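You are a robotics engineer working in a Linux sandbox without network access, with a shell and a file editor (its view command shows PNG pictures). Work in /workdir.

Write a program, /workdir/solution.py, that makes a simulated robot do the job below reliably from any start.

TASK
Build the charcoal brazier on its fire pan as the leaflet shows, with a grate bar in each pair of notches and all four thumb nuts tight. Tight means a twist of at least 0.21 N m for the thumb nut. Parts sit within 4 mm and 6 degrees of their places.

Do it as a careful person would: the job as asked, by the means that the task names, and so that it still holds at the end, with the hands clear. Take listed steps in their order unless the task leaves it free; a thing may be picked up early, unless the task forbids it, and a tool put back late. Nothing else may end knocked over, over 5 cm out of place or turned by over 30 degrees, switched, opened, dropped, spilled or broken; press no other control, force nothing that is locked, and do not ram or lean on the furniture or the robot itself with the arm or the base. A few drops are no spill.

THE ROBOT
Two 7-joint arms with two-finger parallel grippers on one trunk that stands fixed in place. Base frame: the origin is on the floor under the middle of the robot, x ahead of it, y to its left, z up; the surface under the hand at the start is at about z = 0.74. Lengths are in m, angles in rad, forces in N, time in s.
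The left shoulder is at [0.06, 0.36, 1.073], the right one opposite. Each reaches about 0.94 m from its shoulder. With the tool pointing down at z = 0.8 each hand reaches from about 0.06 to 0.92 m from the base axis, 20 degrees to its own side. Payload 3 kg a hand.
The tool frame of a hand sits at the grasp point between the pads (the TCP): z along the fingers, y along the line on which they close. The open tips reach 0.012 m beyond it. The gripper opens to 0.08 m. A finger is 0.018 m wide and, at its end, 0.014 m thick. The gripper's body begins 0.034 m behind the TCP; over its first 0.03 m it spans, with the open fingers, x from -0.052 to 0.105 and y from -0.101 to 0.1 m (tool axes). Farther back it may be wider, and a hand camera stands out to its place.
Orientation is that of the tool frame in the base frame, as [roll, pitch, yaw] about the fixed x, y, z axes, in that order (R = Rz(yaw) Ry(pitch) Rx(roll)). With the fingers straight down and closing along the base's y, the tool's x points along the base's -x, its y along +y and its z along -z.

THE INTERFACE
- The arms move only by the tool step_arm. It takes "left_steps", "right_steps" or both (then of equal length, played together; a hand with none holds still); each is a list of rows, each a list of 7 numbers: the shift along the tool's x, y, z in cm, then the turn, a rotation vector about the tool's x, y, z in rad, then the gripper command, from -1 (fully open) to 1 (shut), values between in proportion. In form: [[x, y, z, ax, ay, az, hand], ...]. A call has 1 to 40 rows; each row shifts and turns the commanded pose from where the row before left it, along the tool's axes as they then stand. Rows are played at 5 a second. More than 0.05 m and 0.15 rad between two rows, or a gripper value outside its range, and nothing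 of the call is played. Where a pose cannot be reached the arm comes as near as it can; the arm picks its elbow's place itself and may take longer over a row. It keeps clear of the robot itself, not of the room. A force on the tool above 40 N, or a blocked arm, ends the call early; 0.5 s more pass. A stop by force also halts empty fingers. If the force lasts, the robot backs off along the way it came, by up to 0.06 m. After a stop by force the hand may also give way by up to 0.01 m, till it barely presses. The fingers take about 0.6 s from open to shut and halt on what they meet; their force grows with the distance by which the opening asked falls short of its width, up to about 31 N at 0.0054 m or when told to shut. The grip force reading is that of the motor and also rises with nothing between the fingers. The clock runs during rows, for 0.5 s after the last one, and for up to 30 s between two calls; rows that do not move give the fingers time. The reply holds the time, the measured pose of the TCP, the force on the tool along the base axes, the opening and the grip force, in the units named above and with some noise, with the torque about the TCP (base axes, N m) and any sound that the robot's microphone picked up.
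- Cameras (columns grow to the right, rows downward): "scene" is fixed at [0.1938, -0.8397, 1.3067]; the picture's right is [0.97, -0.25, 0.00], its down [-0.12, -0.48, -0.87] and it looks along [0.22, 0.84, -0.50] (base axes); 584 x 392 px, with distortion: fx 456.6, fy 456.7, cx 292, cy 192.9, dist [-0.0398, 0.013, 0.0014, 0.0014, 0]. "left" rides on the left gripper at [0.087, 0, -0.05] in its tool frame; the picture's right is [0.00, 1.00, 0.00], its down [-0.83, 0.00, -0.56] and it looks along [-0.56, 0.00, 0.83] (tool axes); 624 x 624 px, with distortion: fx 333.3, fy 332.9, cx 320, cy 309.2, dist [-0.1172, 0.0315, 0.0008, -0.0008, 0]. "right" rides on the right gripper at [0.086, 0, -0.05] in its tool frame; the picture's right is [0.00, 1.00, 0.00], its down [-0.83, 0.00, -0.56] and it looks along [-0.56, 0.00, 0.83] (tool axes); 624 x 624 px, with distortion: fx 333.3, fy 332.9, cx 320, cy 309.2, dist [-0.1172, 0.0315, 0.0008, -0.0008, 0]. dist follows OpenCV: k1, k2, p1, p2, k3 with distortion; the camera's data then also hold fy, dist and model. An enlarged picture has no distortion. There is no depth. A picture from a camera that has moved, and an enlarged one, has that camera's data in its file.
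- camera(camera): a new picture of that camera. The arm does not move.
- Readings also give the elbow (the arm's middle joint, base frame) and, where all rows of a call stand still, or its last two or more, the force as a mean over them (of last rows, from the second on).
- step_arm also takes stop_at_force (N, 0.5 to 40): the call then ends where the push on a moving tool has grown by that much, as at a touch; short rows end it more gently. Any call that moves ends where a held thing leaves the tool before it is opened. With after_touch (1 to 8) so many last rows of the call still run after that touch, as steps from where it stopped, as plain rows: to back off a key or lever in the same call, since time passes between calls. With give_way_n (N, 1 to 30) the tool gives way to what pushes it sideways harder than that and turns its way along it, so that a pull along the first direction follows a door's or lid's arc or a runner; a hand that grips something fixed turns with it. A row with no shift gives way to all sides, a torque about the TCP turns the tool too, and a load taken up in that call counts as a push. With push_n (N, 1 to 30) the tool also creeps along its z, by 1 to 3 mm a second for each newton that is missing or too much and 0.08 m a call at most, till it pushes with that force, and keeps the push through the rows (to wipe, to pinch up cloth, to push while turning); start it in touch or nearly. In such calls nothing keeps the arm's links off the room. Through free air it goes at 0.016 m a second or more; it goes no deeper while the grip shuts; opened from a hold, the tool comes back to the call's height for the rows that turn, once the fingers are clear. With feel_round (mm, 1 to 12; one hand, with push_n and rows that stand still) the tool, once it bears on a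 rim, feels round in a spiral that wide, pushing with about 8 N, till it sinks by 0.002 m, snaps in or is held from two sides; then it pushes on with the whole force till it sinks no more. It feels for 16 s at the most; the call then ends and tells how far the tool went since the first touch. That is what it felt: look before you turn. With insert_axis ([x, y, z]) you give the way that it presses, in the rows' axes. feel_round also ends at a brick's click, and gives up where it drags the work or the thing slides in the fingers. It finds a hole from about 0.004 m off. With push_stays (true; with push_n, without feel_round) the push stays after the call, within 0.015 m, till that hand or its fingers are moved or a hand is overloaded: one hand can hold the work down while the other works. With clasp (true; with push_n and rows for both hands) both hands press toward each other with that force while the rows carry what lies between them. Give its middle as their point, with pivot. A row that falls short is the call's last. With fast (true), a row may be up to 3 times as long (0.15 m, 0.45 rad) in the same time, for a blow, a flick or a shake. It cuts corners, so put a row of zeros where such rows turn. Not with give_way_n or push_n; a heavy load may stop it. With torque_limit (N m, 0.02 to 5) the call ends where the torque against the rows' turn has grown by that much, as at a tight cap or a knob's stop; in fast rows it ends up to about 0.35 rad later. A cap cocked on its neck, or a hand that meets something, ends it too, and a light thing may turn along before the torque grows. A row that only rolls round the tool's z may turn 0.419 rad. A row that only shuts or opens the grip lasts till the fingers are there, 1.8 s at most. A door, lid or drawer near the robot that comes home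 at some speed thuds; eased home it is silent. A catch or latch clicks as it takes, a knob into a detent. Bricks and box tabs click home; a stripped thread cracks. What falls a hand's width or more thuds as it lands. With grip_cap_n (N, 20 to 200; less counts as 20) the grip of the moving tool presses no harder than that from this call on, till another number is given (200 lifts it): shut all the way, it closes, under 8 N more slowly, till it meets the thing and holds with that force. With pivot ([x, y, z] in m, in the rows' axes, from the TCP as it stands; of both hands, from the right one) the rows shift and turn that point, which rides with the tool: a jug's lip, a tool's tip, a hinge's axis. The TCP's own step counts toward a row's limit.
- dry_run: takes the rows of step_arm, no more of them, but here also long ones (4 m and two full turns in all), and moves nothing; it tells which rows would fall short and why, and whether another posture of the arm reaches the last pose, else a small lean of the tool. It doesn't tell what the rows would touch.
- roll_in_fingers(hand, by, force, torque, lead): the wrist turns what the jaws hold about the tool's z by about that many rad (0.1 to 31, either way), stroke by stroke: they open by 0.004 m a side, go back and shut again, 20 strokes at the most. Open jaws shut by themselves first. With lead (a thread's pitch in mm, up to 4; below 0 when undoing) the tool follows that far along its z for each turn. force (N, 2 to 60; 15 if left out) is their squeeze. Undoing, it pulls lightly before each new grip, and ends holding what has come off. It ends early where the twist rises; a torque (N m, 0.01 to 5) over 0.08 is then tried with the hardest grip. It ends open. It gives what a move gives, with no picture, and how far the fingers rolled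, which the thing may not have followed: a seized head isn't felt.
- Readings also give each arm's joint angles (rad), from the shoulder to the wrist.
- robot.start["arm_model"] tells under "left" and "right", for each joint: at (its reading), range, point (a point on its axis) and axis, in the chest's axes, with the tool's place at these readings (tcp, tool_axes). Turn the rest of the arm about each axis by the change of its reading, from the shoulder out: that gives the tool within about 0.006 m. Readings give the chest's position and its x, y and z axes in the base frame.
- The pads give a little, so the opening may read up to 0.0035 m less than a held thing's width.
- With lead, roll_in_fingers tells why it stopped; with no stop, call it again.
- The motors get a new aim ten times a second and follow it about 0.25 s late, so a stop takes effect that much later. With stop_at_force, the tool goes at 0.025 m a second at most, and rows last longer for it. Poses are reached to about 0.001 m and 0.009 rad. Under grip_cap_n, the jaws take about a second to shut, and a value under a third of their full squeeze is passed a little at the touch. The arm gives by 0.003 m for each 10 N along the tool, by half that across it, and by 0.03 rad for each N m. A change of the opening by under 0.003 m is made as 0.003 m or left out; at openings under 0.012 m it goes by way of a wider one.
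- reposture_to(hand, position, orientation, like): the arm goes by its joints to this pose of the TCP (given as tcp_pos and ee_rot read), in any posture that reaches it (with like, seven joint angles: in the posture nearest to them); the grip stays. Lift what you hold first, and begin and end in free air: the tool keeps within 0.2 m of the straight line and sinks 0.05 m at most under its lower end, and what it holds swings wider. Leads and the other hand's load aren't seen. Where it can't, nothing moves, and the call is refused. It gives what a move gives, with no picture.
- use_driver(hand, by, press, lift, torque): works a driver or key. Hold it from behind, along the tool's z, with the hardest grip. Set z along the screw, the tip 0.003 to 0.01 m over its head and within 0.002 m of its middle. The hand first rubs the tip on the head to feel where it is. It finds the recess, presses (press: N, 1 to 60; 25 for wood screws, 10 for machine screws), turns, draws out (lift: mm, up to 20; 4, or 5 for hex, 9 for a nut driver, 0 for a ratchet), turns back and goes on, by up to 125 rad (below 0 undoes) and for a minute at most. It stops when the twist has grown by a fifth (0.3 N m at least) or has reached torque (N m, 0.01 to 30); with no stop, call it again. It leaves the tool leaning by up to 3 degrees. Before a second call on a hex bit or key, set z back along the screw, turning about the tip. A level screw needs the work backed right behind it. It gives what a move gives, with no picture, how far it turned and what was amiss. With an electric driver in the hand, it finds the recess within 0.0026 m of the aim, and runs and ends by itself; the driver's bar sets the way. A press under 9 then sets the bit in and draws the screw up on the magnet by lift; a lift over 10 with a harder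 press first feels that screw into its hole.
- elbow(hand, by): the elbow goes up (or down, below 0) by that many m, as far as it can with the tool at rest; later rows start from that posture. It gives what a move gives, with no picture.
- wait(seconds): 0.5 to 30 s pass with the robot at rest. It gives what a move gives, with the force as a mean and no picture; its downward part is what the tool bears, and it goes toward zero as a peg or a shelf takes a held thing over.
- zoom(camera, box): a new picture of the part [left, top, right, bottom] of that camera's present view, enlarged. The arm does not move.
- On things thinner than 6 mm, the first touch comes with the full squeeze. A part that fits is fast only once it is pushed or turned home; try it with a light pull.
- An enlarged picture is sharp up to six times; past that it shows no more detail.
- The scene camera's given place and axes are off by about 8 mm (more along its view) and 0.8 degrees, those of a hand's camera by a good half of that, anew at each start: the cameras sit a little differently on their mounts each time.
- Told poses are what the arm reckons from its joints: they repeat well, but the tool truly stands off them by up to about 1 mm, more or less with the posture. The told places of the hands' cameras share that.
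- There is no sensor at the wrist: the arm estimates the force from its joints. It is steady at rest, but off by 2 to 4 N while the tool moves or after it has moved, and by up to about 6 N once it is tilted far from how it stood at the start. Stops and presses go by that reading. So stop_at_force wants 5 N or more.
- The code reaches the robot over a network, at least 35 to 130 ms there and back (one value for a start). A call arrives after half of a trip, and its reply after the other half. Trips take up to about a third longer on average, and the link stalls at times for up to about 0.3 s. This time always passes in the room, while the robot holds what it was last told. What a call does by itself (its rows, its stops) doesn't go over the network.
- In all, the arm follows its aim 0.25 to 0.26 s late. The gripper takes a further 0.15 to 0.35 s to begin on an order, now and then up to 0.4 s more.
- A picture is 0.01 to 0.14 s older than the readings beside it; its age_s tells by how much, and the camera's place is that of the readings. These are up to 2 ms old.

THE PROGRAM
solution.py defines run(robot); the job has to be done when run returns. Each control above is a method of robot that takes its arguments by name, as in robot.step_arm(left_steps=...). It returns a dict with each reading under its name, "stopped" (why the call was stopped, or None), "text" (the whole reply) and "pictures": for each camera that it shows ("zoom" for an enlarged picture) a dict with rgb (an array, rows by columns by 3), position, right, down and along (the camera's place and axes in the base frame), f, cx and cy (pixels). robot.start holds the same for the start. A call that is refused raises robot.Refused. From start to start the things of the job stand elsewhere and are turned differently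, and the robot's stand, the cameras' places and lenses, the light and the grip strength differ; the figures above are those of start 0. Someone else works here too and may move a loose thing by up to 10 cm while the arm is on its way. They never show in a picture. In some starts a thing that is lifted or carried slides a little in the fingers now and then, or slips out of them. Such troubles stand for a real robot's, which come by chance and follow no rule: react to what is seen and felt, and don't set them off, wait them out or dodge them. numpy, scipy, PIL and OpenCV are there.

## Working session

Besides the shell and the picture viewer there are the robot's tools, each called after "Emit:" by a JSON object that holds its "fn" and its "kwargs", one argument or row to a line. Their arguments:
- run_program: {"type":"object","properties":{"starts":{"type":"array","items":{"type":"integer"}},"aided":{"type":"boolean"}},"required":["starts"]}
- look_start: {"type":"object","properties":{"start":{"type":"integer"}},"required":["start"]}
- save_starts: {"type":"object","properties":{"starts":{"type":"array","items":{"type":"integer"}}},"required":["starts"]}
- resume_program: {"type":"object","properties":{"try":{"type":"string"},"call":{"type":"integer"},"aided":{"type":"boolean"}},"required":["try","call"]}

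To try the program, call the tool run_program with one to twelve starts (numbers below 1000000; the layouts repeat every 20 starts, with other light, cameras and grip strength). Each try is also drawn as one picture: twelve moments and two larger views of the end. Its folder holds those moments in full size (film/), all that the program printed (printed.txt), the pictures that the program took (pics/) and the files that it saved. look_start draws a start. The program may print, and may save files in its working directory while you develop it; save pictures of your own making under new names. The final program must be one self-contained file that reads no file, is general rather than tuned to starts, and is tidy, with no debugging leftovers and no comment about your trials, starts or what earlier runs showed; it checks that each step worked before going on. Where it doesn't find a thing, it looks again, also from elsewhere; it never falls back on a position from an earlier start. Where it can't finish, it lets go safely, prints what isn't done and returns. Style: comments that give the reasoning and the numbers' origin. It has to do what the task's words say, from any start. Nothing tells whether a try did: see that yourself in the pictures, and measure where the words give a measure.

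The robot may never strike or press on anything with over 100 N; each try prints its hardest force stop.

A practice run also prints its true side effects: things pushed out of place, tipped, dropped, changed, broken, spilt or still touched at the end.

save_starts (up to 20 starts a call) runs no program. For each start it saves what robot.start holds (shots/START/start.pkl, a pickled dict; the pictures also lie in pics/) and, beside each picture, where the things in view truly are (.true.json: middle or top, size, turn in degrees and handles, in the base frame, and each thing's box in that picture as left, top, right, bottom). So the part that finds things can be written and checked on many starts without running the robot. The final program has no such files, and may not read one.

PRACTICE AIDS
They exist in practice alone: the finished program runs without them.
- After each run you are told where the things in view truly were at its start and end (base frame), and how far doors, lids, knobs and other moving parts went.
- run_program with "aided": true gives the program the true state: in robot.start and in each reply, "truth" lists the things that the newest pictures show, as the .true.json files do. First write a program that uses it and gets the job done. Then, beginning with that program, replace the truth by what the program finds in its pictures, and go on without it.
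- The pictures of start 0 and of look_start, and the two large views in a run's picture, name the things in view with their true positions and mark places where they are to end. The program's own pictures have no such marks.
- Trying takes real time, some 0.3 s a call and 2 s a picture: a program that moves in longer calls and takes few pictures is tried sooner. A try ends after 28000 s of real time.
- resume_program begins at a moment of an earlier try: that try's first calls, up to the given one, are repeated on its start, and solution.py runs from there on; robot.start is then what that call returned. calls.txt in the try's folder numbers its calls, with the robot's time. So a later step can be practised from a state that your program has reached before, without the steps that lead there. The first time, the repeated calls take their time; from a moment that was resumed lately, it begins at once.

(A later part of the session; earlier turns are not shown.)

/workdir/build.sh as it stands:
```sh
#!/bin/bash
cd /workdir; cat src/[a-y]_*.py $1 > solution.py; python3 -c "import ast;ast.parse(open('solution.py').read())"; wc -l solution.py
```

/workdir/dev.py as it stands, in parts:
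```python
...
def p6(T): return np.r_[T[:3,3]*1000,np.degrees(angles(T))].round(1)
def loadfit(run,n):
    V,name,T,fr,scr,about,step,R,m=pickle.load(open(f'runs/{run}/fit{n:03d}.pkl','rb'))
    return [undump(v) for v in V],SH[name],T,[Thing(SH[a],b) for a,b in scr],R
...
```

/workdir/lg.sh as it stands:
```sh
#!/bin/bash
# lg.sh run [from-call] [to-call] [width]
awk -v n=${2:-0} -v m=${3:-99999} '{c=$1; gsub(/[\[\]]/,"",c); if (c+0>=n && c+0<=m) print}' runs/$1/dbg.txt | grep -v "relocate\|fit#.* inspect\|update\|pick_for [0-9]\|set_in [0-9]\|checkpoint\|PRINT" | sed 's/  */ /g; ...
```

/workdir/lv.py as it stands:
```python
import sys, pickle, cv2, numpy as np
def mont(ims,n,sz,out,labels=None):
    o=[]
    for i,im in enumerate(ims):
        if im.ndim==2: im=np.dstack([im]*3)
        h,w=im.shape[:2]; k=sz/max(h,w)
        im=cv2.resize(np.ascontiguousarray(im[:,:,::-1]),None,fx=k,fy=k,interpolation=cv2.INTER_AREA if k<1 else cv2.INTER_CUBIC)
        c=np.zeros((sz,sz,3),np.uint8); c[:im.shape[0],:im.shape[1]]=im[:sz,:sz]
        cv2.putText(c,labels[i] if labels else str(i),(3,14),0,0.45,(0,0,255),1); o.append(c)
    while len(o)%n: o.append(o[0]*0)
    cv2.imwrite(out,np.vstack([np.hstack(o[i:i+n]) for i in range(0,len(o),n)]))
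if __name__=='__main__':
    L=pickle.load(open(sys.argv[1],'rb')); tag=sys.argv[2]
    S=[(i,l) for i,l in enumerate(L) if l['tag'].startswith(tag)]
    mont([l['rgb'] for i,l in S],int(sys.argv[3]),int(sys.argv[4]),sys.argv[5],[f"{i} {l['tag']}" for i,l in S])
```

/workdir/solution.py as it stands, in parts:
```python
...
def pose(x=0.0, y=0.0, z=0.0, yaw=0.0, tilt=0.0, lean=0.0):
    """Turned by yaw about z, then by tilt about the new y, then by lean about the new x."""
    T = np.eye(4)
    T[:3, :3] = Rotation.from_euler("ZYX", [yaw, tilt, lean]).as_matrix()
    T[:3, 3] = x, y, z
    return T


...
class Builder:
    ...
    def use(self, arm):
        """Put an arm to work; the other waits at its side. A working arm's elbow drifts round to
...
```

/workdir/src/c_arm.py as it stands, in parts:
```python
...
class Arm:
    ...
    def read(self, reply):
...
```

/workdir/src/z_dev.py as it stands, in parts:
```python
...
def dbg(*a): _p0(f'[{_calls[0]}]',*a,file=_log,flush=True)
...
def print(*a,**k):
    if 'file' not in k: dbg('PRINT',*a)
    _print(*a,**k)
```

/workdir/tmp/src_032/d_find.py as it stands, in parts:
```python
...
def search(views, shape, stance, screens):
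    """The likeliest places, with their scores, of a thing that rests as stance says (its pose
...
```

View /workdir/runs/035_start105/film.png

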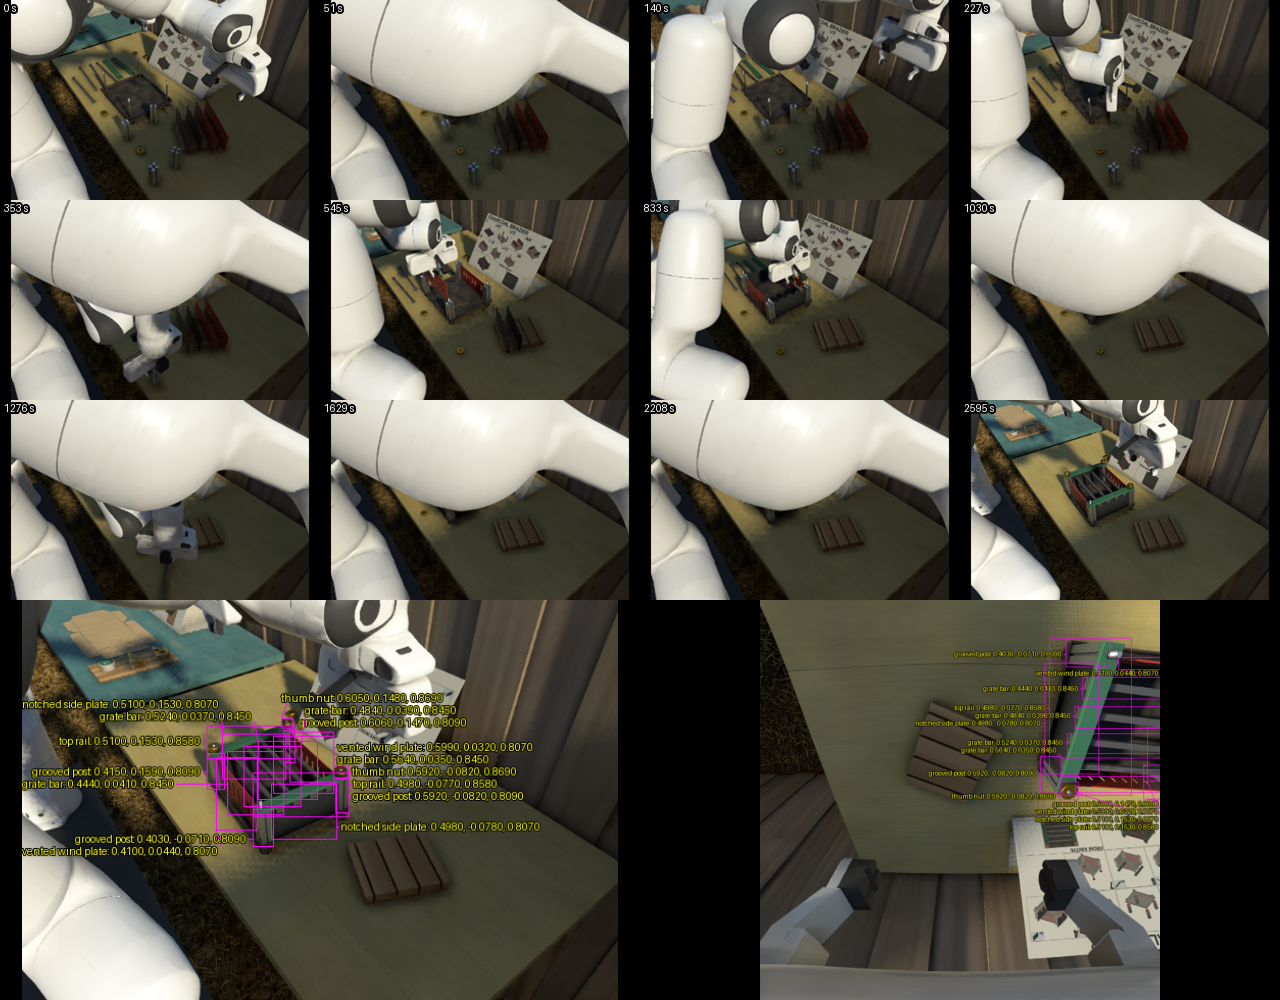

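```bash
cd /workdir && python3 - <<'E'
import re,glob
for d in sorted(glob.glob('runs/03[25]_*')):
    out=[];cur=[]
    for l in open(d+'/dbg.txt'):
        m=re.search(r'roll_in_fingers (\w+) p \[\s*(\S+)\s+(\S+)\s+(\S+?)\s*\].*rolled: (\S+) strokes: (\d+)(.*)',l)
        if m: cur.append(f"{(float(m[4])-0.87)*1000:.1f}/{float(m[5]):.0f}{'T' if 'twist' in m[7] else ('?' if m[7].strip() else '')}")
        elif 'holds_fast' in l: cur.append('Y' if 'True' in l else 'n')
        elif 'inspect [' in l and cur:
            v=re.search(r'inspect \[(.*?)\]',l)[1].split(); out.append(' '.join(cur)+f' ({v[0]},{v[1]})'); cur=[]
    if out or cur: print(d[5:],' | '.join(out),' '.join(cur))
E
```

```text
032_start10 12.5/19 9.1/16 8.1/3T Y (-1.1,-0.3) | 12.3/18 10.4/16 11.0/8T Y (-0.1,0.3) | 11.0/19 8.5/16 8.3/6T Y (-0.2,-0.4) | 9.7/18 5.7/16 5.5/6T Y (-0.6,-0.2) 
032_start102 14.9/18 13.6/16 13.3/4T Y (-0.8,0.2) | 11.6/19 8.9/16 8.3/3T Y (-0.5,0.2) | 9.6/18 7.0/16 6.4/4T Y (-0.5,0.) | 10.7/18 7.7/16 7.0/4T Y (-0.5,-0.2) 
032_start108 10.9/18 8.4/16 7.9/4T Y (-0.1,0.) | 10.6/19 7.5/16 8.0/8T Y (-0.2,0.1) | 12.4/19 9.3/16 8.4/3T Y (-0.1,-0.3) | 10.2/18 7.5/16 6.6/4T Y (-0.2,-0.6) 
032_start109 12.0/18 9.8/16 9.6/4T Y (0.2,0.6) | 10.5/19 7.9/16 7.5/3T Y (-0.4,0.1) | 13.5/19 9.8/16 9.3/3T Y (-0.2,-0.2) | 11.2/18 7.8/16 6.7/4T Y (-0.3,-0.2) 
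032_start118 11.2/19 7.3/16 7.0/3T Y (-0.4,-0.1) | 12.2/18 9.5/16 8.4/3T Y (-0.,0.3) | 11.2/19 9.1/16 9.0/4T Y (-0.6,-0.1) | 11.7/19 10.0/16 10.0/3T Y (-1.,0.7) 
032_start119 12.6/18 9.7/16 9.1/7T Y (-0.8,-0.6) | 11.7/19 8.8/16 8.6/8 9.2/7 Y (-0.4,0.8) | 10.2/19 7.3/16 6.2/3T Y (-0.9,-0.6) | 10.0/18 6.7/16 5.7/4T Y (-0.8,-0.5) 
032_start4 11.4/18 8.5/16 8.1/4T Y (-0.7,0.1) | 11.7/18 9.3/16 8.9/4T Y (-0.2,0.3) | 11.9/19 9.4/16 8.8/3T Y (0.1,0.2) | 11.7/18 9.3/16 9.0/4T Y (-0.1,0.6) 
035_start1 10.9/18 9.0/16 6.8/16 Y (0.,1.) | 11.0/18 8.1/16 8.1/8T Y (0.1,0.5) | 10.6/19 9.3/16 11.1/16 Y (-0.3,-0.2) | 16.0/18 14.3/16 13.8/9 14.0/0T Y (-0.9,0.8) 
035_start103 11.3/18 9.0/16 8.0/4T Y (-0.8,0.1) | 10.9/18 8.4/16 8.5/3T Y (-0.4,0.1) | 12.0/19 9.9/16 9.4/4T Y (0.3,0.2) | 11.6/19 9.6/16 9.6/4T Y (-0.7,0.4) 
035_start104 14.9/6 12.2/9 10.0/8 6.6/8 5.0/6T Y (-0.6,-0.7) | 12.2/18 9.4/16 8.3/4T Y (-0.1,0.) | 12.1/19 9.3/16 8.7/3T Y (-0.3,-0.5) | 9.8/18 7.1/16 6.0/7T Y (-0.7,-0.8) 
035_start105 11.8/18 9.3/16 9.2/4T Y (-0.3,0.8) | 9.6/19 4.9/16 5.2/3T n 5.1/1T n 5.2/0T n 5.4/4T n 7.0/7 Y (-2.5,1.1) 9.6/19 5.2/16 3.9/3?
035_start110 10.4/19 8.0/16 7.4/3T n 7.3/0T Y (-0.1,-0.3) | 10.2/18 7.2/16 6.3/3T n 6.3/1T n 6.7/0T Y (-0.6,0.4) | 10.6/19 8.6/16 7.3/4T n 6.6/6T Y (-0.,-0.5) | 10.6/18 7.3/16 6.4/4T Y (0.2,-0.3) 
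035_start116 12.7/19 11.0/16 10.6/3T Y (-0.2,-0.2) | 12.3/18 8.8/16 8.2/4T Y (0.2,0.3) | 11.0/19 7.9/16 8.1/4T Y (-0.5,-0.) | 11.5/18 7.7/16 6.5/4T Y (-0.2,-0.2) 
035_start117 11.4/19 8.6/16 7.8/3T Y (-0.1,-0.2) | 11.5/19 8.7/16 8.2/4T Y (-0.6,1.) | 11.5/19 8.6/16 8.2/3T Y (0.1,-0.3) | 10.7/18 7.9/16 6.1/4T Y (0.3,-0.3) 
```

```bash
cd /workdir && grep "measure_pan \[\|INJECT\|find_pan \[\|FAILED\|PRINT\|stroke\|take \|shunt\|drag" runs/035_start1/dbg.txt | awk '{c=$1; gsub(/[\[\]]/,"",c); if (c+0>=780 && c+0<=1900) print}' | sed 's/  */ /g; s/\[ /[/g; s/ [0-9]*s$//; s/ q \[.*//; s/ \[0\.[0-9].*#/ #/' | cut -c1-150
```

```text
[835] measure_pan [449.3 111. 0.1] #127
[844] take left grate bar [429.1 423.1 -87.9] w 0.0099 g 22.0 F [0.4 -1.2 -1.5]
[846] INJECT drop grate bar [130.8 250. 185.2 -89.6]
[848] PRINT the grate bar was let go
[859] measure_pan [449.6 111. 0.1] #133
[906] measure_pan [450.6 110.8 0.1] #139
[911] take TROUBLE the grate bar is no longer where it was
[911] PRINT the grate bar is no longer where it was
[921] measure_pan [450.6 110.6 0.1] #145
[965] measure_pan [450.3 110.8 0.1] #151
[974] take TROUBLE the grate bar did not come between the fingers
[974] PRINT the grate bar did not come between the fingers
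[984] measure_pan [450.5 110.8 0.1] #157
[1028] measure_pan [450.5 110.8 0.1] #163
[1037] take TROUBLE the grate bar did not come between the fingers
[1037] PRINT the grate bar did not come between the fingers
[1047] measure_pan [450.4 110.7 0.1] #169
[1091] measure_pan [450.5 110.9 0.1] #175
[1100] take TROUBLE the grate bar did not come between the fingers
[1100] PRINT the grate bar did not come between the fingers
[1110] measure_pan [450.5 110.6 0.1] #181
[1154] measure_pan [450.4 110.8 0.1] #187
[1159] take TROUBLE the grate bar is no longer where it was
[1159] PRINT the grate bar is no longer where it was
[1169] measure_pan [450.3 110.8 0.1] #193
[1216] measure_pan [449.3 111.1 0.1] #199
[1225] take left grate bar [386.4 391.4 -86.9] w 0.0099 g 22.1 F [0.3 -0.4 -3.7]
[1270] measure_pan [450.5 110.7 0. ] #209
[1279] take right grate bar [338.8 406.1 89.7] w 0.0099 g 21.8 F [0.9 0. -1.7]
[1284] INJECT drop grate bar [-112.3 259.4 150.9 89.7]
[1286] PRINT the grate bar was let go
[1297] measure_pan [450.5 110.9 0.1] #215
[1341] measure_pan [450.5 110.6 0.1] #221
[1350] take right grate bar [338.6 404.8 89.7] w 0.0099 g 22.0 F [0.5 -0.6 -2. ]
[1355] INJECT drop grate bar [160.7 -34.7 187.7 89.5]
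[1357] PRINT the grate bar was let go
[1368] measure_pan [450.6 110.9 0.1] #227
[1405] dry shunt right: row 3, 4 (row 3: the arm is stretched; short by 0.02 m and 0.052 rad; no clear posture reaches the last pose from here)
[1406] dry shunt right: row 6, 7 (row 6: the arm is stretched; short by 0.016 m and 0.017 rad; no clear posture reaches the last pose from here)
[1407] dry shunt right: row 3, 4 (row 3: the arm is stretched; short by 0.067 m and 0.14 rad; no clear posture reaches the last pose from here)
[1408] dry shunt right: row 6, 7 (row 6: the arm is stretched; short by 0.056 m and 0.07 rad; no clear posture reaches the last pose from here)
[1409] dry shunt right: row 3, 4 (row 3: the arm is stretched; short by 0.056 m and 0.157 rad; no clear posture reaches the last pose from here)
[1410] dry shunt right: row 6, 7 (row 6: the arm is stretched; short by 0.049 m and 0.087 rad; no clear posture reaches the last pose from here)
[1411] dry shunt right: row 3, 4 (row 3: the arm is stretched; short by 0.063 m and 0.122 rad; no clear posture reaches the last pose from here)
[1412] dry shunt right: row 6, 7 (row 6: the arm is stretched; short by 0.052 m and 0.052 rad; no clear posture reaches the last pose from here)
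[1413] dry shunt right: row 3, 4 (row 3: the arm is stretched; short by 0.073 m and 0.227 rad; no clear posture reaches the last pose from here)
[1414] dry shunt right: row 5, 6 (row 5: the arm is stretched; short by 0.065 m and 0.105 rad; no clear posture reaches the last pose from here)
[1425] take right grate bar [293.4 427.3 96.3] w 0.0099 g 22.8 F [-0.9 -0.1 -2.2]
[1432] shunt True grate bar [293.4 427.3 748. 96.3 0. 0. ]
[1443] measure_pan [449.7 110.9 0.1] #235
[1452] take left grate bar [399.9 -195.7 -89.6] w 0.0099 g 21.5 F [1.1 -0.5 -2.1]
[1484] shunt False grate bar [610.9 110.5 748. 90.8 0. 0. ]
[1495] take left grate bar [562.9 283.3 94.1] w 0.0099 g 21.8 F [0.9 -0.1 -11.7]
[1501] shunt True grate bar [562.9 283.3 748. 94.1 0. 0. ]
[1513] PRINT the fire pan is no longer where it was
[1529] find_pan [479.3 87.1 740. -6.8 0. 0. ]
[1540] PRINT the fire pan is no longer where it was
[1556] find_pan [478.7 87.7 740. -6.8 0. 0. ]
[1567] PRINT the fire pan is no longer where it was
[1583] find_pan [450. 90.9 740. -6.8 0. 0. ]
[1594] measure_pan [456.7 92.8 -6.8] #302
[1638] measure_pan [456.4 93. -6.7] #308
[1647] take left grate bar [373. 496.3 -135. ] w 0.0099 g 22.2 F [1.9 -1.2 -4. ]
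[1649] INJECT drop grate bar [160. 73.8 183.4 -89.9]
[1651] PRINT the grate bar was let go
[1662] measure_pan [456.4 93.1 -6.7] #314
[1698] shunt False grate bar [664.3 118.4 748. 94.6 0. 0. ]
[1698] shunt False grate bar [610.6 110.6 748. 90.8 0. 0. ]
[1698] drag False [664.3 118.4 748. 94.6 0. 0. ]
[1732] stroke 0.008266666666666663 [612. 11.5 765. -179.2 0. 0. ] [613. -63.5 765. -179.2 0. 0. ]
[1732] drag True [611.5 110.7 748. 90.8 0. 0. ]
[1732] shunt False grate bar [664.3 118.3 748. 94.6 0. 0. ]
[1743] take right grate bar [614.6 35.6 90.7] w 0.0099 g 22.4 F [0.5 0.7 -1.9]
[1745] shunt TROUBLE the grate bar slipped out of the fingers
[1745] PRINT the grate bar slipped out of the fingers
[1755] measure_pan [457.6 92.6 -6.8] #323
[1799] measure_pan [457.5 92.4 -6.8] #329
[1808] take right grate bar [752. -331. -42.8] w 0.0099 g 21.8 F [0.7 0.4 -2.8]
[1840] shunt False grate bar [664.7 118. 748. 94.6 0. 0. ]
[1840] drag False [664.7 118. 748. 94.6 0. 0. ]
[1840] PRINT no grate bar was found that can be taken
[1849] measure_pan [457.2 92.3 -6.8] #339
[1885] shunt False grate bar [664.3 118.6 748. 94.6 0. 0. ]
[1885] drag False [664.3 118.6 748. 94.6 0. 0. ]
[1885] PRINT no grate bar was found that can be taken
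[1885] FAILED 11
[1897] measure_pan [456.3 92.6 -6.8] #345
```

```bash
cd /workdir && awk '{c=$1; gsub(/[\[\]]/,"",c); if ((c+0>=846 && c+0<=975) || (c+0>=1484 && c+0<=1513) || (c+0>=1732 && c+0<=1746)) print}' runs/035_start1/dbg.txt | grep -v "unwind\|dry\|measure_pan \[" | sed 's/  */ /g; s/\[ /[/g; s/ [0-9]*s$//' | cut -c1-330
```

```text
[846] INJECT drop grate bar [130.8 250. 185.2 -89.6]
[847] step_arm left p [0.5802 0.3608 0.9256] F [1.1, 1.2, 0.3] w 0.0239 | heard: thud
[848] set_in TROUBLE the grate bar was let go
[848] PRINT the grate bar was let go
[885] update [('top rai', 653, 467), ('top rai', 476, 409), ('grate b', 291, 427), ('grate b', 386, 391), ('grate b', 337, 406), ('thumb n', 327, -345), ('thumb n', 669, 229), ('thumb n', 587, 327), ('thumb n', 292, -136), ('grate b', 348, 126)]
[895] fit#134 inspect grate bar 0.09 [-2.2 -0.7 0.3 0.1 0. 0. ]
[895] fit#135 inspect grate bar 0.09 [-1. -1. -7. -0.6 3.8 -0. ]
[895] inspect None
[899] pick_for
[909] fit#140 relocate grate bar 0.58 [6.1 0. 0. -0.2 0. 0. ]
[911] fit#141 relocate grate bar 0.39 [-0.1 -2.9 0. -0.2 0. 0. ]
[911] take TROUBLE the grate bar is no longer where it was
[911] PRINT the grate bar is no longer where it was
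[947] update [('top rai', 653, 468), ('top rai', 476, 408), ('grate b', 292, 426), ('grate b', 337, 406), ('grate b', 386, 390), ('thumb n', 327, -345), ('thumb n', 292, -137), ('thumb n', 669, 228), ('thumb n', 586, 327), ('grate b', 347, 133)]
[957] fit#146 inspect grate bar 0.08 [2.2 -0.7 0.4 0.9 0. 0. ]
[957] fit#147 inspect grate bar 0.16 [7.8 -8. 11.1 0.9 -3. -0. ]
[957] inspect None
[958] pick_for
[968] fit#152 relocate grate bar 0.58 [-0.8 -0.3 0. -0.3 0. 0. ]
[970] fit#153 relocate grate bar 0.49 [-0.1 -1.2 0. 1.2 0. 0. ]
[974] take TROUBLE the grate bar did not come between the fingers
[974] PRINT the grate bar did not come between the fingers
[1484] checkpoint 10
[1484] shunt False grate bar [610.9 110.5 748. 90.8 0. 0. ]
[1489] fit#242 relocate grate bar 0.84 [-0.8 -0.5 0. -0.2 0. 0. ]
[1491] fit#243 relocate grate bar 0.81 [-0. -0.1 0. 0. 0. 0. ]
[1495] take left grate bar [562.9 283.3 94.1] w 0.0099 g 21.8 F [0.9 -0.1 -11.7] q [0.1 0.4 -0.1 2.4 0.1 0.3 1.6]
[1495] detours [] 0
[1499] lower 6.5 [] [0.1 0.3 6.5 0.1 0.1 0.1] [0.4 0. -0.1]
[1501] set_down [370. 492.3 748. 45. 0. 0. ]
[1501] shunt True grate bar [562.9 283.3 748. 94.1 0. 0. ]
[1502] pick_for
[1513] measure_pan TROUBLE the fire pan is no longer where it was
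[1513] PRINT the fire pan is no longer where it was
[1732] update [('top rai', 476, 409), ('top rai', 653, 468), ('grate b', 664, 118), ('grate b', 614, 35), ('thumb n', 327, -345), ('thumb n', 587, 327), ('thumb n', 292, -136), ('thumb n', 681, 224)]
[1732] stroke 0.008266666666666663 [612. 11.5 765. -179.2 0. 0. ] [613. -63.5 765. -179.2 0. 0. ]
[1732] drag True [611.5 110.7 748. 90.8 0. 0. ]
[1732] shunt False grate bar [664.3 118.3 748. 94.6 0. 0. ]
[1737] fit#318 relocate grate bar 0.79 [0.4 -0.8 0. -0. 0. 0. ]
[1739] fit#319 relocate grate bar 0.84 [0.3 0. 0. 0.1 0. 0. ]
[1743] take right grate bar [614.6 35.6 90.7] w 0.0099 g 22.4 F [0.5 0.7 -1.9] q [0.4 0.7 0. 1.9 1. 0.6 1.1]
[1743] detours [] 0
[1745] step_arm right p [0.5994 -0.254 1.0173] F [0.2, 1.4, 1.2] w 0.0 | heard: thud stopped in row 14 (right hand): the held thing left the tool; the commanded pose is now the measured one
[1745] set_down TROUBLE the grate bar slipped out of the fingers
[1745] shunt TROUBLE the grate bar slipped out of the fingers
[1745] pick_for TROUBLE the grate bar slipped out of the fingers
[1745] PRINT the grate bar slipped out of the fingers
```

```bash
cd /workdir && python3 - <<'E'
import re,glob
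for d in sorted(glob.glob('runs/02[6-9]_*')+glob.glob('runs/03*')):
    last=None; pan=None
    try: L=open(d+'/dbg.txt').read().split('\n')
    except: continue
    for i,l in enumerate(L):
        m=re.search(r'^\[(\d+)\] take (\w+) (.*?) \[\s*(\S+)\s+(\S+)',l)
        if m and 'TROUBLE' not in l: last=m
        m=re.search(r'measure_pan \[\s*(\S+)\s+(\S+)',l)
        if m: pan=(float(m[1]),float(m[2]))
        if 'slipped out' in l and 'PRINT' in l:
            for k in range(i,max(0,i-8),-1):
                m=re.search(r'step_arm (\w+) p \[\s*(\S+)\s+(\S+)\s+(\S+?)\s*\]',L[k])
                if m: break
            if m and last and pan: print(d[5:],l[:7],last[3],'calls',int(l[1:l.index(']')])-int(last[1]),'from',round(float(last[4])-pan[0]),round(float(last[5])-pan[1]),'at',round(float(m[2])*1000-pan[0]),round(float(m[3])*1000-pan[1]),round(float(m[4])*1000-740))
E
```

```text
026_start0 [693] P grate bar calls 2 from -109 335 at -109 335 213
026_start11 [861] P top rail calls 14 from 27 300 at -14 115 172
029_start0 [1330]  thumb nut calls 2 from 152 174 at 152 173 153
030_start1 [383] P post calls 2 from -44 -470 at -7 -94 322
030_start11 [295] P post calls 44 from 80 -169 at -6 -447 110
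030_start11 [1164]  top rail calls 2 from 102 299 at 78 251 201
030_start11 [1506]  thumb nut calls 72 from -64 -204 at -135 -294 42
030_start5 [892] P thumb nut calls 2 from -148 -271 at -135 -250 180
030_start7 [982] P thumb nut calls 2 from 159 334 at 71 147 264
030_start7 [1046]  thumb nut calls 2 from 163 194 at 162 193 152
030_start7 [1108]  thumb nut calls 64 from 163 194 at 162 194 40
031_start5 [1284]  thumb nut calls 139 from 250 293 at -96 113 162
032_start1 [801] P grate bar calls 5 from -41 268 at -150 36 165
032_start1 [867] P grate bar calls 2 from -156 316 at -156 315 127
032_start1 [933] P grate bar calls 2 from -138 316 at -137 216 166
032_start10 [846] P grate bar calls 49 from -80 -300 at 26 321 14
032_start102 [178] P post calls 2 from -163 -98 at -163 -98 191
032_start102 [1590]  thumb nut calls 2 from 112 -420 at 73 -384 169
032_start109 [176] P thumb nut calls 25 from 91 184 at -90 -246 110
032_start109 [244] P post calls 2 from -88 -245 at 152 67 264
032_start109 [397] P post calls 42 from 58 -456 at -4 -395 111
032_start109 [549] P post calls 2 from 220 394 at 219 394 206
032_start109 [1023]  grate bar calls 49 from -66 322 at -23 279 40
032_start109 [1219]  top rail calls 2 from 107 330 at 106 344 170
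032_start112 [231] P post calls 3 from 21 -466 at -28 -386 244
032_start112 [560] P notched side plate calls 4 from 107 -314 at 109 -312 220
032_start112 [800] P notched side plate calls 14 from 58 -298 at 47 -212 259
032_start117 [308] P post calls 2 from -87 -484 at -152 -184 262
035_start1 [1745]  grate bar calls 2 from 158 -57 at 143 -347 277
035_start103 [262] P post calls 69 from 0 -169 at 77 63 133
035_start104 [169] P post calls 2 from 16 -428 at 25 -374 239
035_start104 [522] P fallen post calls 25 from 82 -474 at 298 -507 110
035_start104 [1773]  thumb nut calls 2 from 79 215 at 85 208 174
035_start116 [1306]  top rail calls 2 from -36 -179 at 86 -422 113
035_start117 [1690]  thumb nut calls 2 from 102 -202 at 96 -196 193
```

```bash
cd /workdir && for s in 116 110 104; do echo == $s; grep "INJECT drop\|FAILED\|PRINT\|stroke\|take \|shunt\|drag\|ODD\|update" runs/035_start$s/dbg.txt | grep -i "bar\|FAILED\|drag\|stroke\|grate" | sed 's/  */ /g; s/\[ /[/g; s/ [0-9]*s$//; s/ q \[.*//; s/ w 0.*//' | python3 -c "
import sys,re
for l in sys.stdin:
    if 'update' in l:
        b=re.findall(r\"\('grate b', (-?\d+), (-?\d+)\)\",l); l=l[:7]+' bars '+' '.join(f'({x},{y})' for x,y in b)
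    n=int(l[1:l.index(']')])
    if n>650 and 'dry' not in l and 'fit#' not in l: print(l.strip()[:130])
" | head -42; grep -m1 "measure_pan \[" runs/035_start$s/dbg.txt | cut -c1-50; done
```

```text
== 116
[695] take left grate bar [382.9 409.8 -89.9]
[697] INJECT drop grate bar [-14.6 335. 112.6 -89.8]
[699] PRINT the grate bar was let go
[736] u bars (240,416) (339,428) (382,409) (297,409)
[763] take left grate bar [382.3 409.9 -88.6]
[812] take left grate bar [339. 428.5 -93.4]
[814] INJECT drop grate bar [160.9 112.7 185.4 -90. ]
[816] PRINT the grate bar was let go
[853] u bars (239,417) (297,410) (560,194)
[878] take left grate bar [240.4 417.2 95.5]
[884] shunt True grate bar [240.4 417.2 748. 95.5 0. 0. ]
[903] take left grate bar [369.3 499.8 -89.8]
[905] INJECT drop grate bar [159.6 73.1 183.5 -90. ]
[907] PRINT the grate bar was let go
[944] u bars (297,410)
[978] take right grate bar [297.7 412.4 88.6]
[990] shunt True grate bar [297.7 412.4 748. 88.6 0. 0. ]
[1007] take right grate bar [608.3 -279. 44.8]
[1039] PRINT no grate bar was found that can be taken
[1074]  bars (428,117)
[1084] shunt False grate bar [427.6 116.8 771. 90.2 0. 0. ]
[1084] drag False [427.6 116.8 771. 90.2 0. 0. ]
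[1084] PRINT no grate bar was found that can be taken
[1084] FAILED 10
[1085] shunt False grate bar [427.6 116.8 771. 90.2 0. 0. ]
[1085] drag False [427.6 116.8 771. 90.2 0. 0. ]
[1085] PRINT no grate bar was found that can be taken
[1120]  bars (427,118)
[1130] shunt False grate bar [426.6 117.9 771. 90.4 0. 0. ]
[1130] drag False [426.6 117.9 771. 90.4 0. 0. ]
[1130] PRINT no grate bar was found that can be taken
[1130] FAILED 11
[1192]  bars (430,117)
[1291] stroke 0.036 [400.1 -61. 762.1 97.6 -17.2 0. ] [355.5 -67. 762.1 97.6 -17.2 0. ]
[1291] drag True [401.7 -64.9 744. 7.6 0. 0. ]
[1343]  bars (428,116)
[1456] roll_in_fingers right p [0.3042 0.2261 0.8827] F [0.7, 0.4, 0.8]
[1457] roll_in_fingers right p [0.3037 0.2249 0.881 ] F [-2.6, 0.2, 1.2]
[1458] roll_in_fingers right p [0.3039 0.2256 0.8806] F [0.0, 1.3, 1.0]
[1508] roll_in_fingers left p [0.4943 0.2255 0.8823] F [-0.3, 0.0, -1.2]
[1509] roll_in_fingers left p [0.495 0.2254 0.8788] F [0.1, 0.0, -1.9]
[1510] roll_in_fingers left p [0.4949 0.2252 0.8782] F [1.4, -1.9, -2.4]
[162] measure_pan [398.8 109.5  -0. ] [0.63, 0.71,
== 110
[852] take right grate bar [346.9 347.1 90.7]
[854] INJECT drop grate bar [-64.2 237. 188.1 90.6]
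[856] PRINT the grate bar was let go
[893] u bars (422,391) (299,414) (387,358) (349,328)
[954] u bars (386,358) (421,391) (348,328) (298,414)
[981] take left grate bar [420.8 391.2 -91.1]
[1030] take left grate bar [386.9 358.3 -89.8]
[1032] INJECT drop grate bar [-31.2 319.4 184.6 -89.5]
[1034] PRINT the grate bar was let go
[1071]  bars (418,345) (348,328) (298,414)
[1098] take left grate bar [417.7 345.5 -89.5]
[1100] INJECT drop grate bar [163. 115. 183.9 -89.6]
[1102] PRINT the grate bar was let go
[1139]  bars (611,143) (299,414) (348,327)
[1197]  bars (298,415) (610,142) (348,328)
[1255]  bars (611,141) (348,328) (299,414)
[1313]  bars (612,141) (299,414) (349,328)
[1371]  bars (611,141) (298,414) (348,328)
[1429]  bars (611,141) (348,327) (298,414)
[1487]  bars (611,142) (299,414) (349,328)
[1517] take right grate bar [299.7 414.8 89.8]
[1600]  bars (611,142) (348,328)
[1658]  bars (611,141) (348,328)
[1716]  bars (611,140) (349,327)
[1774]  bars (611,142) (348,328)
[1832]  bars (611,142) (348,328)
[1890]  bars (611,141) (349,328)
[1948]  bars (610,143) (348,328)
[2006]  bars (348,328) (611,143)
[2064]  bars (611,140) (348,328)
[2086] FAILED 10
[2137]  bars (611,143) (348,328)
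[2195]  bars (611,141) (348,327)
[2253]  bars (612,140) (349,327)
[2311]  bars (611,141) (348,328)
[2369]  bars (611,141) (348,328)
[2427]  bars (611,143) (348,328)
[2485]  bars (611,143) (348,328)
[2543]  bars (611,141) (348,328)
[2601]  bars (611,141) (348,328)
[2623] FAILED 11
[2768] roll_in_fingers right p [0.3549 0.1748 0.8804] F [-0.9, -1.3, 2.1]
[190] measure_pan [449.1  60.8  -0. ] [0.7, 0.74, 
== 104
[921] take left grate bar [490.1 578.9 -90.1]
[970] take left grate bar [380.6 436.8 -87.2]
[1019] take left grate bar [336.2 467.8 -88.4]
[1021] INJECT drop grate bar [161.9 73.8 184.7 -90. ]
[1023] PRINT the grate bar was let go
[1060]  bars (558,190) (282,477)
[1087] take left grate bar [282.4 477.4 -88.5]
[1133] shunt False grate bar [558. 190.1 748. 85.7 0. 0. ]
[1133] drag False [558. 190.1 748. 85.7 0. 0. ]
[1133] PRINT no grate bar was found that can be taken
[1168]  bars (558,189)
[1178] shunt False grate bar [557.9 188.9 748. 85.7 0. 0. ]
[1178] drag False [557.9 188.9 748. 85.7 0. 0. ]
[1178] PRINT no grate bar was found that can be taken
[1178] FAILED 11
[1289]  bars (559,189)
[1357]  bars (558,192)
[1425]  bars (558,189)
[1493]  bars (558,189)
[1618]  bars (558,190)
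[1662] roll_in_fingers right p [0.3054 0.2757 0.8849] F [-0.8, 1.9, -3.0]
[1663] roll_in_fingers right p [0.3063 0.2755 0.8822] F [-0.7, 1.3, -0.2]
[1664] roll_in_fingers right p [0.3053 0.2757 0.88 ] F [1.0, 1.9, -1.9]
[1665] roll_in_fingers right p [0.3054 0.2756 0.8766] F [-2.3, -0.2, -0.3]
[1666] roll_in_fingers right p [0.3053 0.2749 0.875 ] F [0.5, -0.2, 0.3]
[1743]  bars (559,189)
[1810]  bars (558,189)
[1852] roll_in_fingers left p [0.4962 0.274 0.8822] F [-0.1, 1.2, 2.1]
[1853] roll_in_fingers left p [0.4959 0.2739 0.8794] F [0.5, 0.3, 1.5]
[1854] roll_in_fingers left p [0.4958 0.2741 0.8783] F [-0.6, 1.0, 1.4]
[1929]  bars (558,190)
[1970] roll_in_fingers left p [0.4946 0.0439 0.8821] F [-1.9, 0.3, 1.3]
[1971] roll_in_fingers left p [0.4946 0.0437 0.8793] F [-0.9, 1.4, 2.2]
[1972] roll_in_fingers left p [0.4946 0.0436 0.8787] F [-1.0, 1.5, 1.9]
[2039] roll_in_fingers right p [0.3039 0.0446 0.8798] F [0.0, -0.3, -1.3]
[2040] roll_in_fingers right p [0.3042 0.045 0.8771] F [-2.4, -1.1, -1.2]
[2041] roll_in_fingers right p [0.3022 0.0447 0.876 ] F [-1.3, -0.1, -0.4]
[156] measure_pan [400.7 159.4  -0.1] [0.69, 0.72,
```

```bash
cd /workdir && grep -n "fallen\|ODD\|INJECT" runs/035_start112/dbg.txt | sed 's/  */ /g; s/\[ /[/g; s/ [0-9]*s$//; s/ q \[.*//' | python3 -c "
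import sys,re
for l in sys.stdin:
    if 'update' in l:
        b=re.findall(r\"\('fallen ', (-?\d+), (-?\d+)\)\",l); l=l[:12]+' fallen '+' '.join(f'({x},{y})' for x,y in b)
    print(l.strip()[:130])
" | head -24; grep -m1 "measure_pan \[" runs/035_start112/dbg.txt | cut -c1-50; ./lg.sh 035_start103 440 452
```

```text
74:[277] INJECT drop post [-39.7 -157. 252.1 52.7]
87:[315] upd fallen (325,552)
97:[346] INJECT drop post [-7.1 -184. 248.2 79.5]
110:[384] up fallen (380,-140) (325,543)
129:[436] shunt False fallen post [379.9 -140.2 753. 125.9 0. 0. ]
130:[436] shunt False fallen post [379.9 -140.2 753. -54.1 0. 0. ]
132:[444] fit#88 relocate fallen post 0.89 [0.5 0.5 -0. 0.1 0. 0. ]
133:[447] fit#89 relocate fallen post 0.93 [-0.1 0.2 0. 0.1 0. 0. ]
134:[451] take right fallen post [380.7 -140.2 -53.9] w 0.0259 g 27.4 F [-1. 0.3 -2.6]
137:[457] shunt True fallen post [380.7 -140.2 753. -53.9 0. 0. ]
139:[457] shunt False fallen post [325.3 543.2 753. 93.1 0. 0. ]
140:[457] shunt False fallen post [325.3 543.2 753. -86.9 0. 0. ]
141:[457] shunt False fallen post [325.3 543.2 753. -86.9 0. 0. ]
143:[457] shunt False fallen post [370. -378.5 753. 180. 0. 0. ]
144:[463] fit#90 relocate fallen post 0.88 [1.6 0.1 0. -0.5 0. 0. ]
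145:[466] fit#91 relocate fallen post 0.88 [0.1 0.1 0. -0. 0. 0. ]
146:[470] take right fallen post [371.7 -378.3 -0.5] w 0.0259 g 26.6 F [-1. -1.7 -2.3]
149:[476] shunt True fallen post [371.7 -378.3 753. -0.5 0. 0. ]
156:[497] INJECT drop post [94.4 -115.5 263.7 90.1]
169:[535] up fallen (325,543)
175:[546] shunt False fallen post [325.2 543.3 753. 92.7 0. 0. ]
176:[546] shunt False fallen post [325.2 543.3 753. -87.3 0. 0. ]
177:[546] shunt False fallen post [325.2 543.3 753. -87.3 0. 0. ]
180:[554] fit#110 relocate fallen post 0.32 [-1.8 -6.6 0. -1.1 0. 0. ]
[164] measure_pan [400.7 159.1  -0.1] [0.7, 0.64, 
[443] unwind left
[449] take TROUBLE the fallen post is no longer where it was
[449] shunt TROUBLE the fallen post is no longer where it was
[449] stand_up TROUBLE the fallen post is no longer where it was
[449] pick_for TROUBLE the fallen post is no longer where it was
[452] unwind left
```

```bash
cd /workdir && ./lg.sh 035_start112 535 760 200 | grep -v "unwind\|measure_pan\|inspect" | head -40; ./py - <<'E'
from dev import *
ims=[cv2.imread(f'runs/035_start112/fit{n:03d}.jpg') for n in (110,)]
import os
V,sh,T,scr,R=loadfit('035_start112',110); print(p6(T),p6(V[0].hand))
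cv2.imwrite('tmp/a.png',np.hstack([ims[0],V[0].rgb[:,:,::-1]]))
E
```

```text
[546] shunt False fallen post [325.2 543.3 753. 92.7 0. 0. ]
[546] shunt False fallen post [325.2 543.3 753. -87.3 0. 0. ]
[546] shunt False fallen post [325.2 543.3 753. -87.3 0. 0. ]
[546] stand_up False [325.2 543.3 753. -87.3 0. 0. ]
[554] stroke TROUBLE the fallen post is no longer where it was
[554] drag TROUBLE the fallen post is no longer where it was
[554] pick_for TROUBLE the fallen post is no longer where it was
[600] shunt False fallen post [314.3 549.1 753. 93.1 0. 0. ]
[600] shunt False fallen post [314.3 549.1 753. -86.9 0. 0. ]
[600] shunt False fallen post [314.3 549.1 753. -86.9 0. 0. ]
[600] stand_up False [314.3 549.1 753. -86.9 0. 0. ]
[600] drag False [314.3 549.1 753. -86.9 0. 0. ]
[600] pick_for TROUBLE no post was found that can be taken
[646] shunt False fallen post [325.3 543.3 753. 93. 0. 0. ]
[646] shunt False fallen post [325.3 543.3 753. -87. 0. 0. ]
[646] shunt False fallen post [325.3 543.3 753. -87. 0. 0. ]
[646] stand_up False [325.3 543.3 753. -87. 0. 0. ]
[651] stroke TROUBLE the fallen post is no longer where it was
[651] drag TROUBLE the fallen post is no longer where it was
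[651] pick_for TROUBLE the fallen post is no longer where it was
[697] shunt False fallen post [325.1 543.9 753. 93. 0. 0. ]
[697] shunt False fallen post [325.1 543.9 753. -87. 0. 0. ]
[697] shunt False fallen post [325.1 543.9 753. -87. 0. 0. ]
[697] stand_up False [325.1 543.9 753. -87. 0. 0. ]
[702] stroke TROUBLE the fallen post is no longer where it was
[702] drag TROUBLE the fallen post is no longer where it was
[702] pick_for TROUBLE the fallen post is no longer where it was
[748] shunt False fallen post [325.2 544. 753. 93. 0. 0. ]
[748] shunt False fallen post [325.2 544. 753. -87. 0. 0. ]
[748] shunt False fallen post [325.2 544. 753. -87. 0. 0. ]
[748] stand_up False [325.2 544. 753. -87. 0. 0. ]
[753] stroke TROUBLE the fallen post is no longer where it was
[753] drag TROUBLE the fallen post is no longer where it was
[753] pick_for TROUBLE the fallen post is no longer where it was
[325.2 543.3 753.  -87.3   0.    0. ] [326.2 545.6 878.3   2.6  -0.1  -0. ]
```

View /workdir/tmp/a.png

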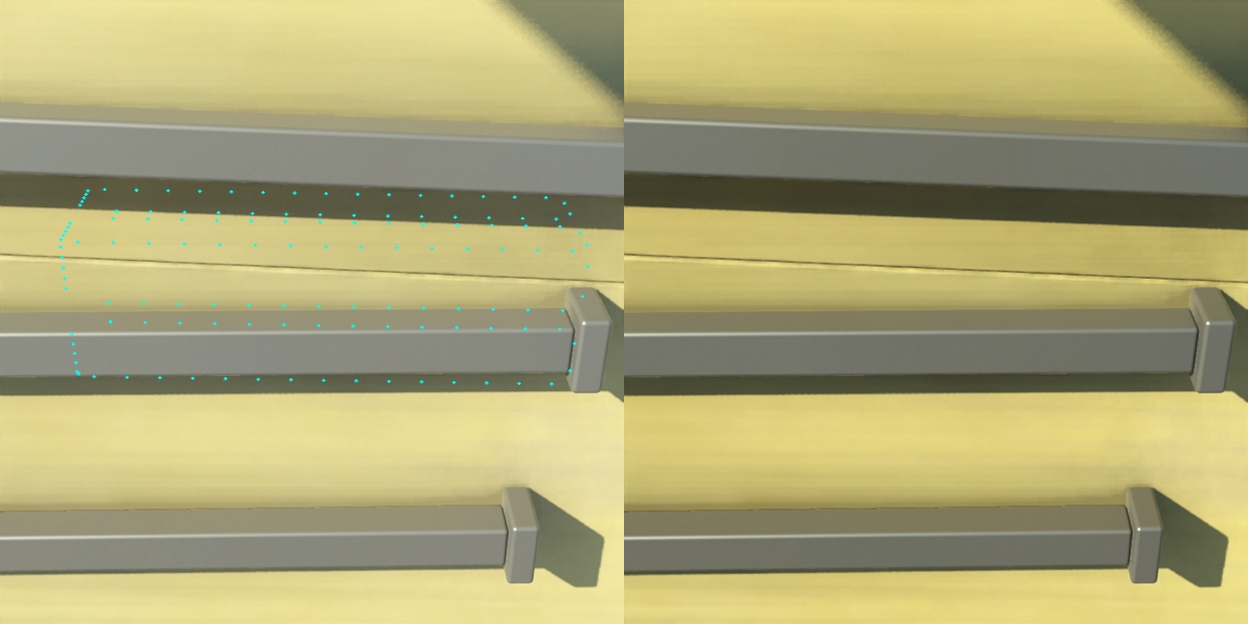

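```bash
cd /workdir && cp solution.py tmp/sol_035.py && cp -r src tmp/src_035 && cat > src/z_foot.py <<'E'

def run(robot):
    import re
    b=Builder(robot); arm=b.arms[0]; b.use(arm); out=open('foot.txt','w')
    for tilt in (0,0.3):
      for bearing in (0,-0.8,0.5):
        for yaw in (0,1.57,-1.57,2.8):
            row=[]
            for r in np.arange(0.24,0.335,0.01):
                lean=pose(yaw=bearing)@pose(tilt=tilt)@pose(yaw=yaw)
                w=arm.shoulder[:2]+r*np.array([np.cos(bearing),np.sin(bearing)])
                xy=w-(lean[:3,2]*0.21)[:2]
                top=pose(*xy,1.0)@lean; low=pose(*xy,0.755)@lean
                rows=arm.rows([top],0.3,0.8)+arm.rows([low],0.01,start=top)
                t=robot.dry_run(left_steps=[[float(v) for v in x] for x in rows])['text']
                m=re.search(r'short by (\S+) m',t)
                row.append('  . ' if 'every row' in t else f'{float(m[1])*1000:3.0f}{"b" if "body" in t else "x"}')
            print(tilt,bearing,yaw,'\t',''.join(row),file=out,flush=True)
E
./build.sh src/z_foot.py
```

```text
1764 solution.py
```

Emit:
{"fn": "run_program", "kwargs": {
  "starts": [0],
  "aided": true
}}

```text
start 0: the program ran to its end; ended at 25 s after 244 calls; force stops 0; side effects: none; picture: runs/036_start0/film.png
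truly, at the start (base frame, m): grooved post middle [0.567, 0.14, 0.785], turned 36.0 degrees; grate bar middle [0.229, 0.398, 0.748], turned -96.0 degrees; grooved post middle [0.301, -0.309, 0.785], turned -7.0 degrees; grate bar middle [0.291, 0.395, 0.748], turned -95.0 degrees; grooved post middle [0.252, -0.365, 0.785], turned 140.0 degrees; grate bar middle [0.352, 0.353, 0.748], turned -90.0 degrees; grooved post middle [0.335, -0.214, 0.785], turned -68.0 degrees; grate bar middle [0.394, 0.363, 0.748], turned -89.0 degrees; vented wind plate middle [0.498, -0.237, 0.791], turned -81.0 degrees; notched side plate middle [0.409, -0.25, 0.791], turned -81.0 degrees; top rail middle [0.443, 0.331, 0.744], turned -94.0 degrees; vented wind plate middle [0.543, -0.23, 0.791], turned -81.0 degrees; notched side plate middle [0.454, -0.243, 0.791], turned -81.0 degrees; top rail middle [0.513, 0.37, 0.744], turned -79.0 degrees; thumb nut middle [0.572, 0.034, 0.747], turned 57.0 degrees; thumb nut middle [0.335, -0.141, 0.747], turned 145.0 degrees
truly, at the end (base frame, m): grooved post middle [0.567, 0.14, 0.785], turned 36.0 degrees; grate bar middle [0.229, 0.398, 0.748], turned -96.0 degrees; grooved post middle [0.301, -0.309, 0.785], turned -7.0 degrees; grate bar middle [0.291, 0.395, 0.748], turned -95.0 degrees; grooved post middle [0.252, -0.365, 0.785], turned 140.0 degrees; grate bar middle [0.352, 0.353, 0.748], turned -90.0 degrees; grooved post middle [0.335, -0.214, 0.785], turned -68.0 degrees; grate bar middle [0.394, 0.363, 0.748], turned -89.0 degrees; vented wind plate middle [0.498, -0.237, 0.791], turned -81.0 degrees; notched side plate middle [0.409, -0.25, 0.791], turned -81.0 degrees; top rail middle [0.443, 0.331, 0.744], turned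 -94.0 degrees; vented wind plate middle [0.543, -0.23, 0.791], turned -81.0 degrees; notched side plate middle [0.454, -0.243, 0.791], turned -81.0 degrees; top rail middle [0.513, 0.37, 0.744], turned -79.0 degrees; thumb nut middle [0.572, 0.034, 0.747], turned 57.0 degrees; thumb nut middle [0.335, -0.141, 0.747], turned 145.0 degrees
```

```bash
cd /workdir && echo "               240 250 260 270 280 290 300 310 320 330"; cat runs/036_start0/foot.txt
```

```text
               240 250 260 270 280 290 300 310 320 330
0 0 0 	  11x 10x  .   .   .   .   .   .   .   . 
0 0 1.57 	  11x 10x  .   .   .   .   .   .   .   . 
0 0 -1.57 	  11x 10x  .   .   .   .   .   .   .   . 
0 0 2.8 	  10b  7b 10b  6b  4b  6x  .   .   .   . 
0 -0.8 0 	  11x 10x  .   .   .   .   .   .   .   . 
0 -0.8 1.57 	  11x 10x  .   .   .   .   .   .   .   . 
0 -0.8 -1.57 	  11x 10x  .   .   .   .   .   .   .   . 
0 -0.8 2.8 	  10b  6b 10b  5b  4b  6x  .   .   .   . 
0 0.5 0 	  11x 10x  .   .   .   .   .   .   .   . 
0 0.5 1.57 	  11x 10x  .   .   .   .   .   .   .   . 
0 0.5 -1.57 	  11x 10x  .   .   .   .   .   .   .   . 
0 0.5 2.8 	  10b  7b 11b  6b  7b  4x  .   .   .   . 
0.3 0 0 	  10b 10x  .   .   .   .   .   .   .   . 
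0.3 0 1.57 	  10x 10x  .   .   .   .   .   .   .   . 
0.3 0 -1.57 	  10x 10x  .   .   .   .   .   .   .   . 
0.3 0 2.8 	   4b 11b  5b 12b  9b 10b  .   .   .   . 
0.3 -0.8 0 	   9b 10x  4b  .   .   .   .   .   .   . 
0.3 -0.8 1.57 	   9x 10x  .   .   .   .   .   .   .   . 
0.3 -0.8 -1.57 	   9x 10x  .   .   .   .   .   .   .   . 
0.3 -0.8 2.8 	  12b 11b  5b 11b 10b 10b  .   .   .   . 
0.3 0.5 0 	  12b 10x  .   .   .   .   .   .   .   . 
0.3 0.5 1.57 	  10x 10x  .   .   .   .   .   .   .   . 
0.3 0.5 -1.57 	  10x 10x  .   .   .   .   .   .   .   . 
0.3 0.5 2.8 	   4b 11b  6b  6b 10b  6b  .   .   .   . 
```

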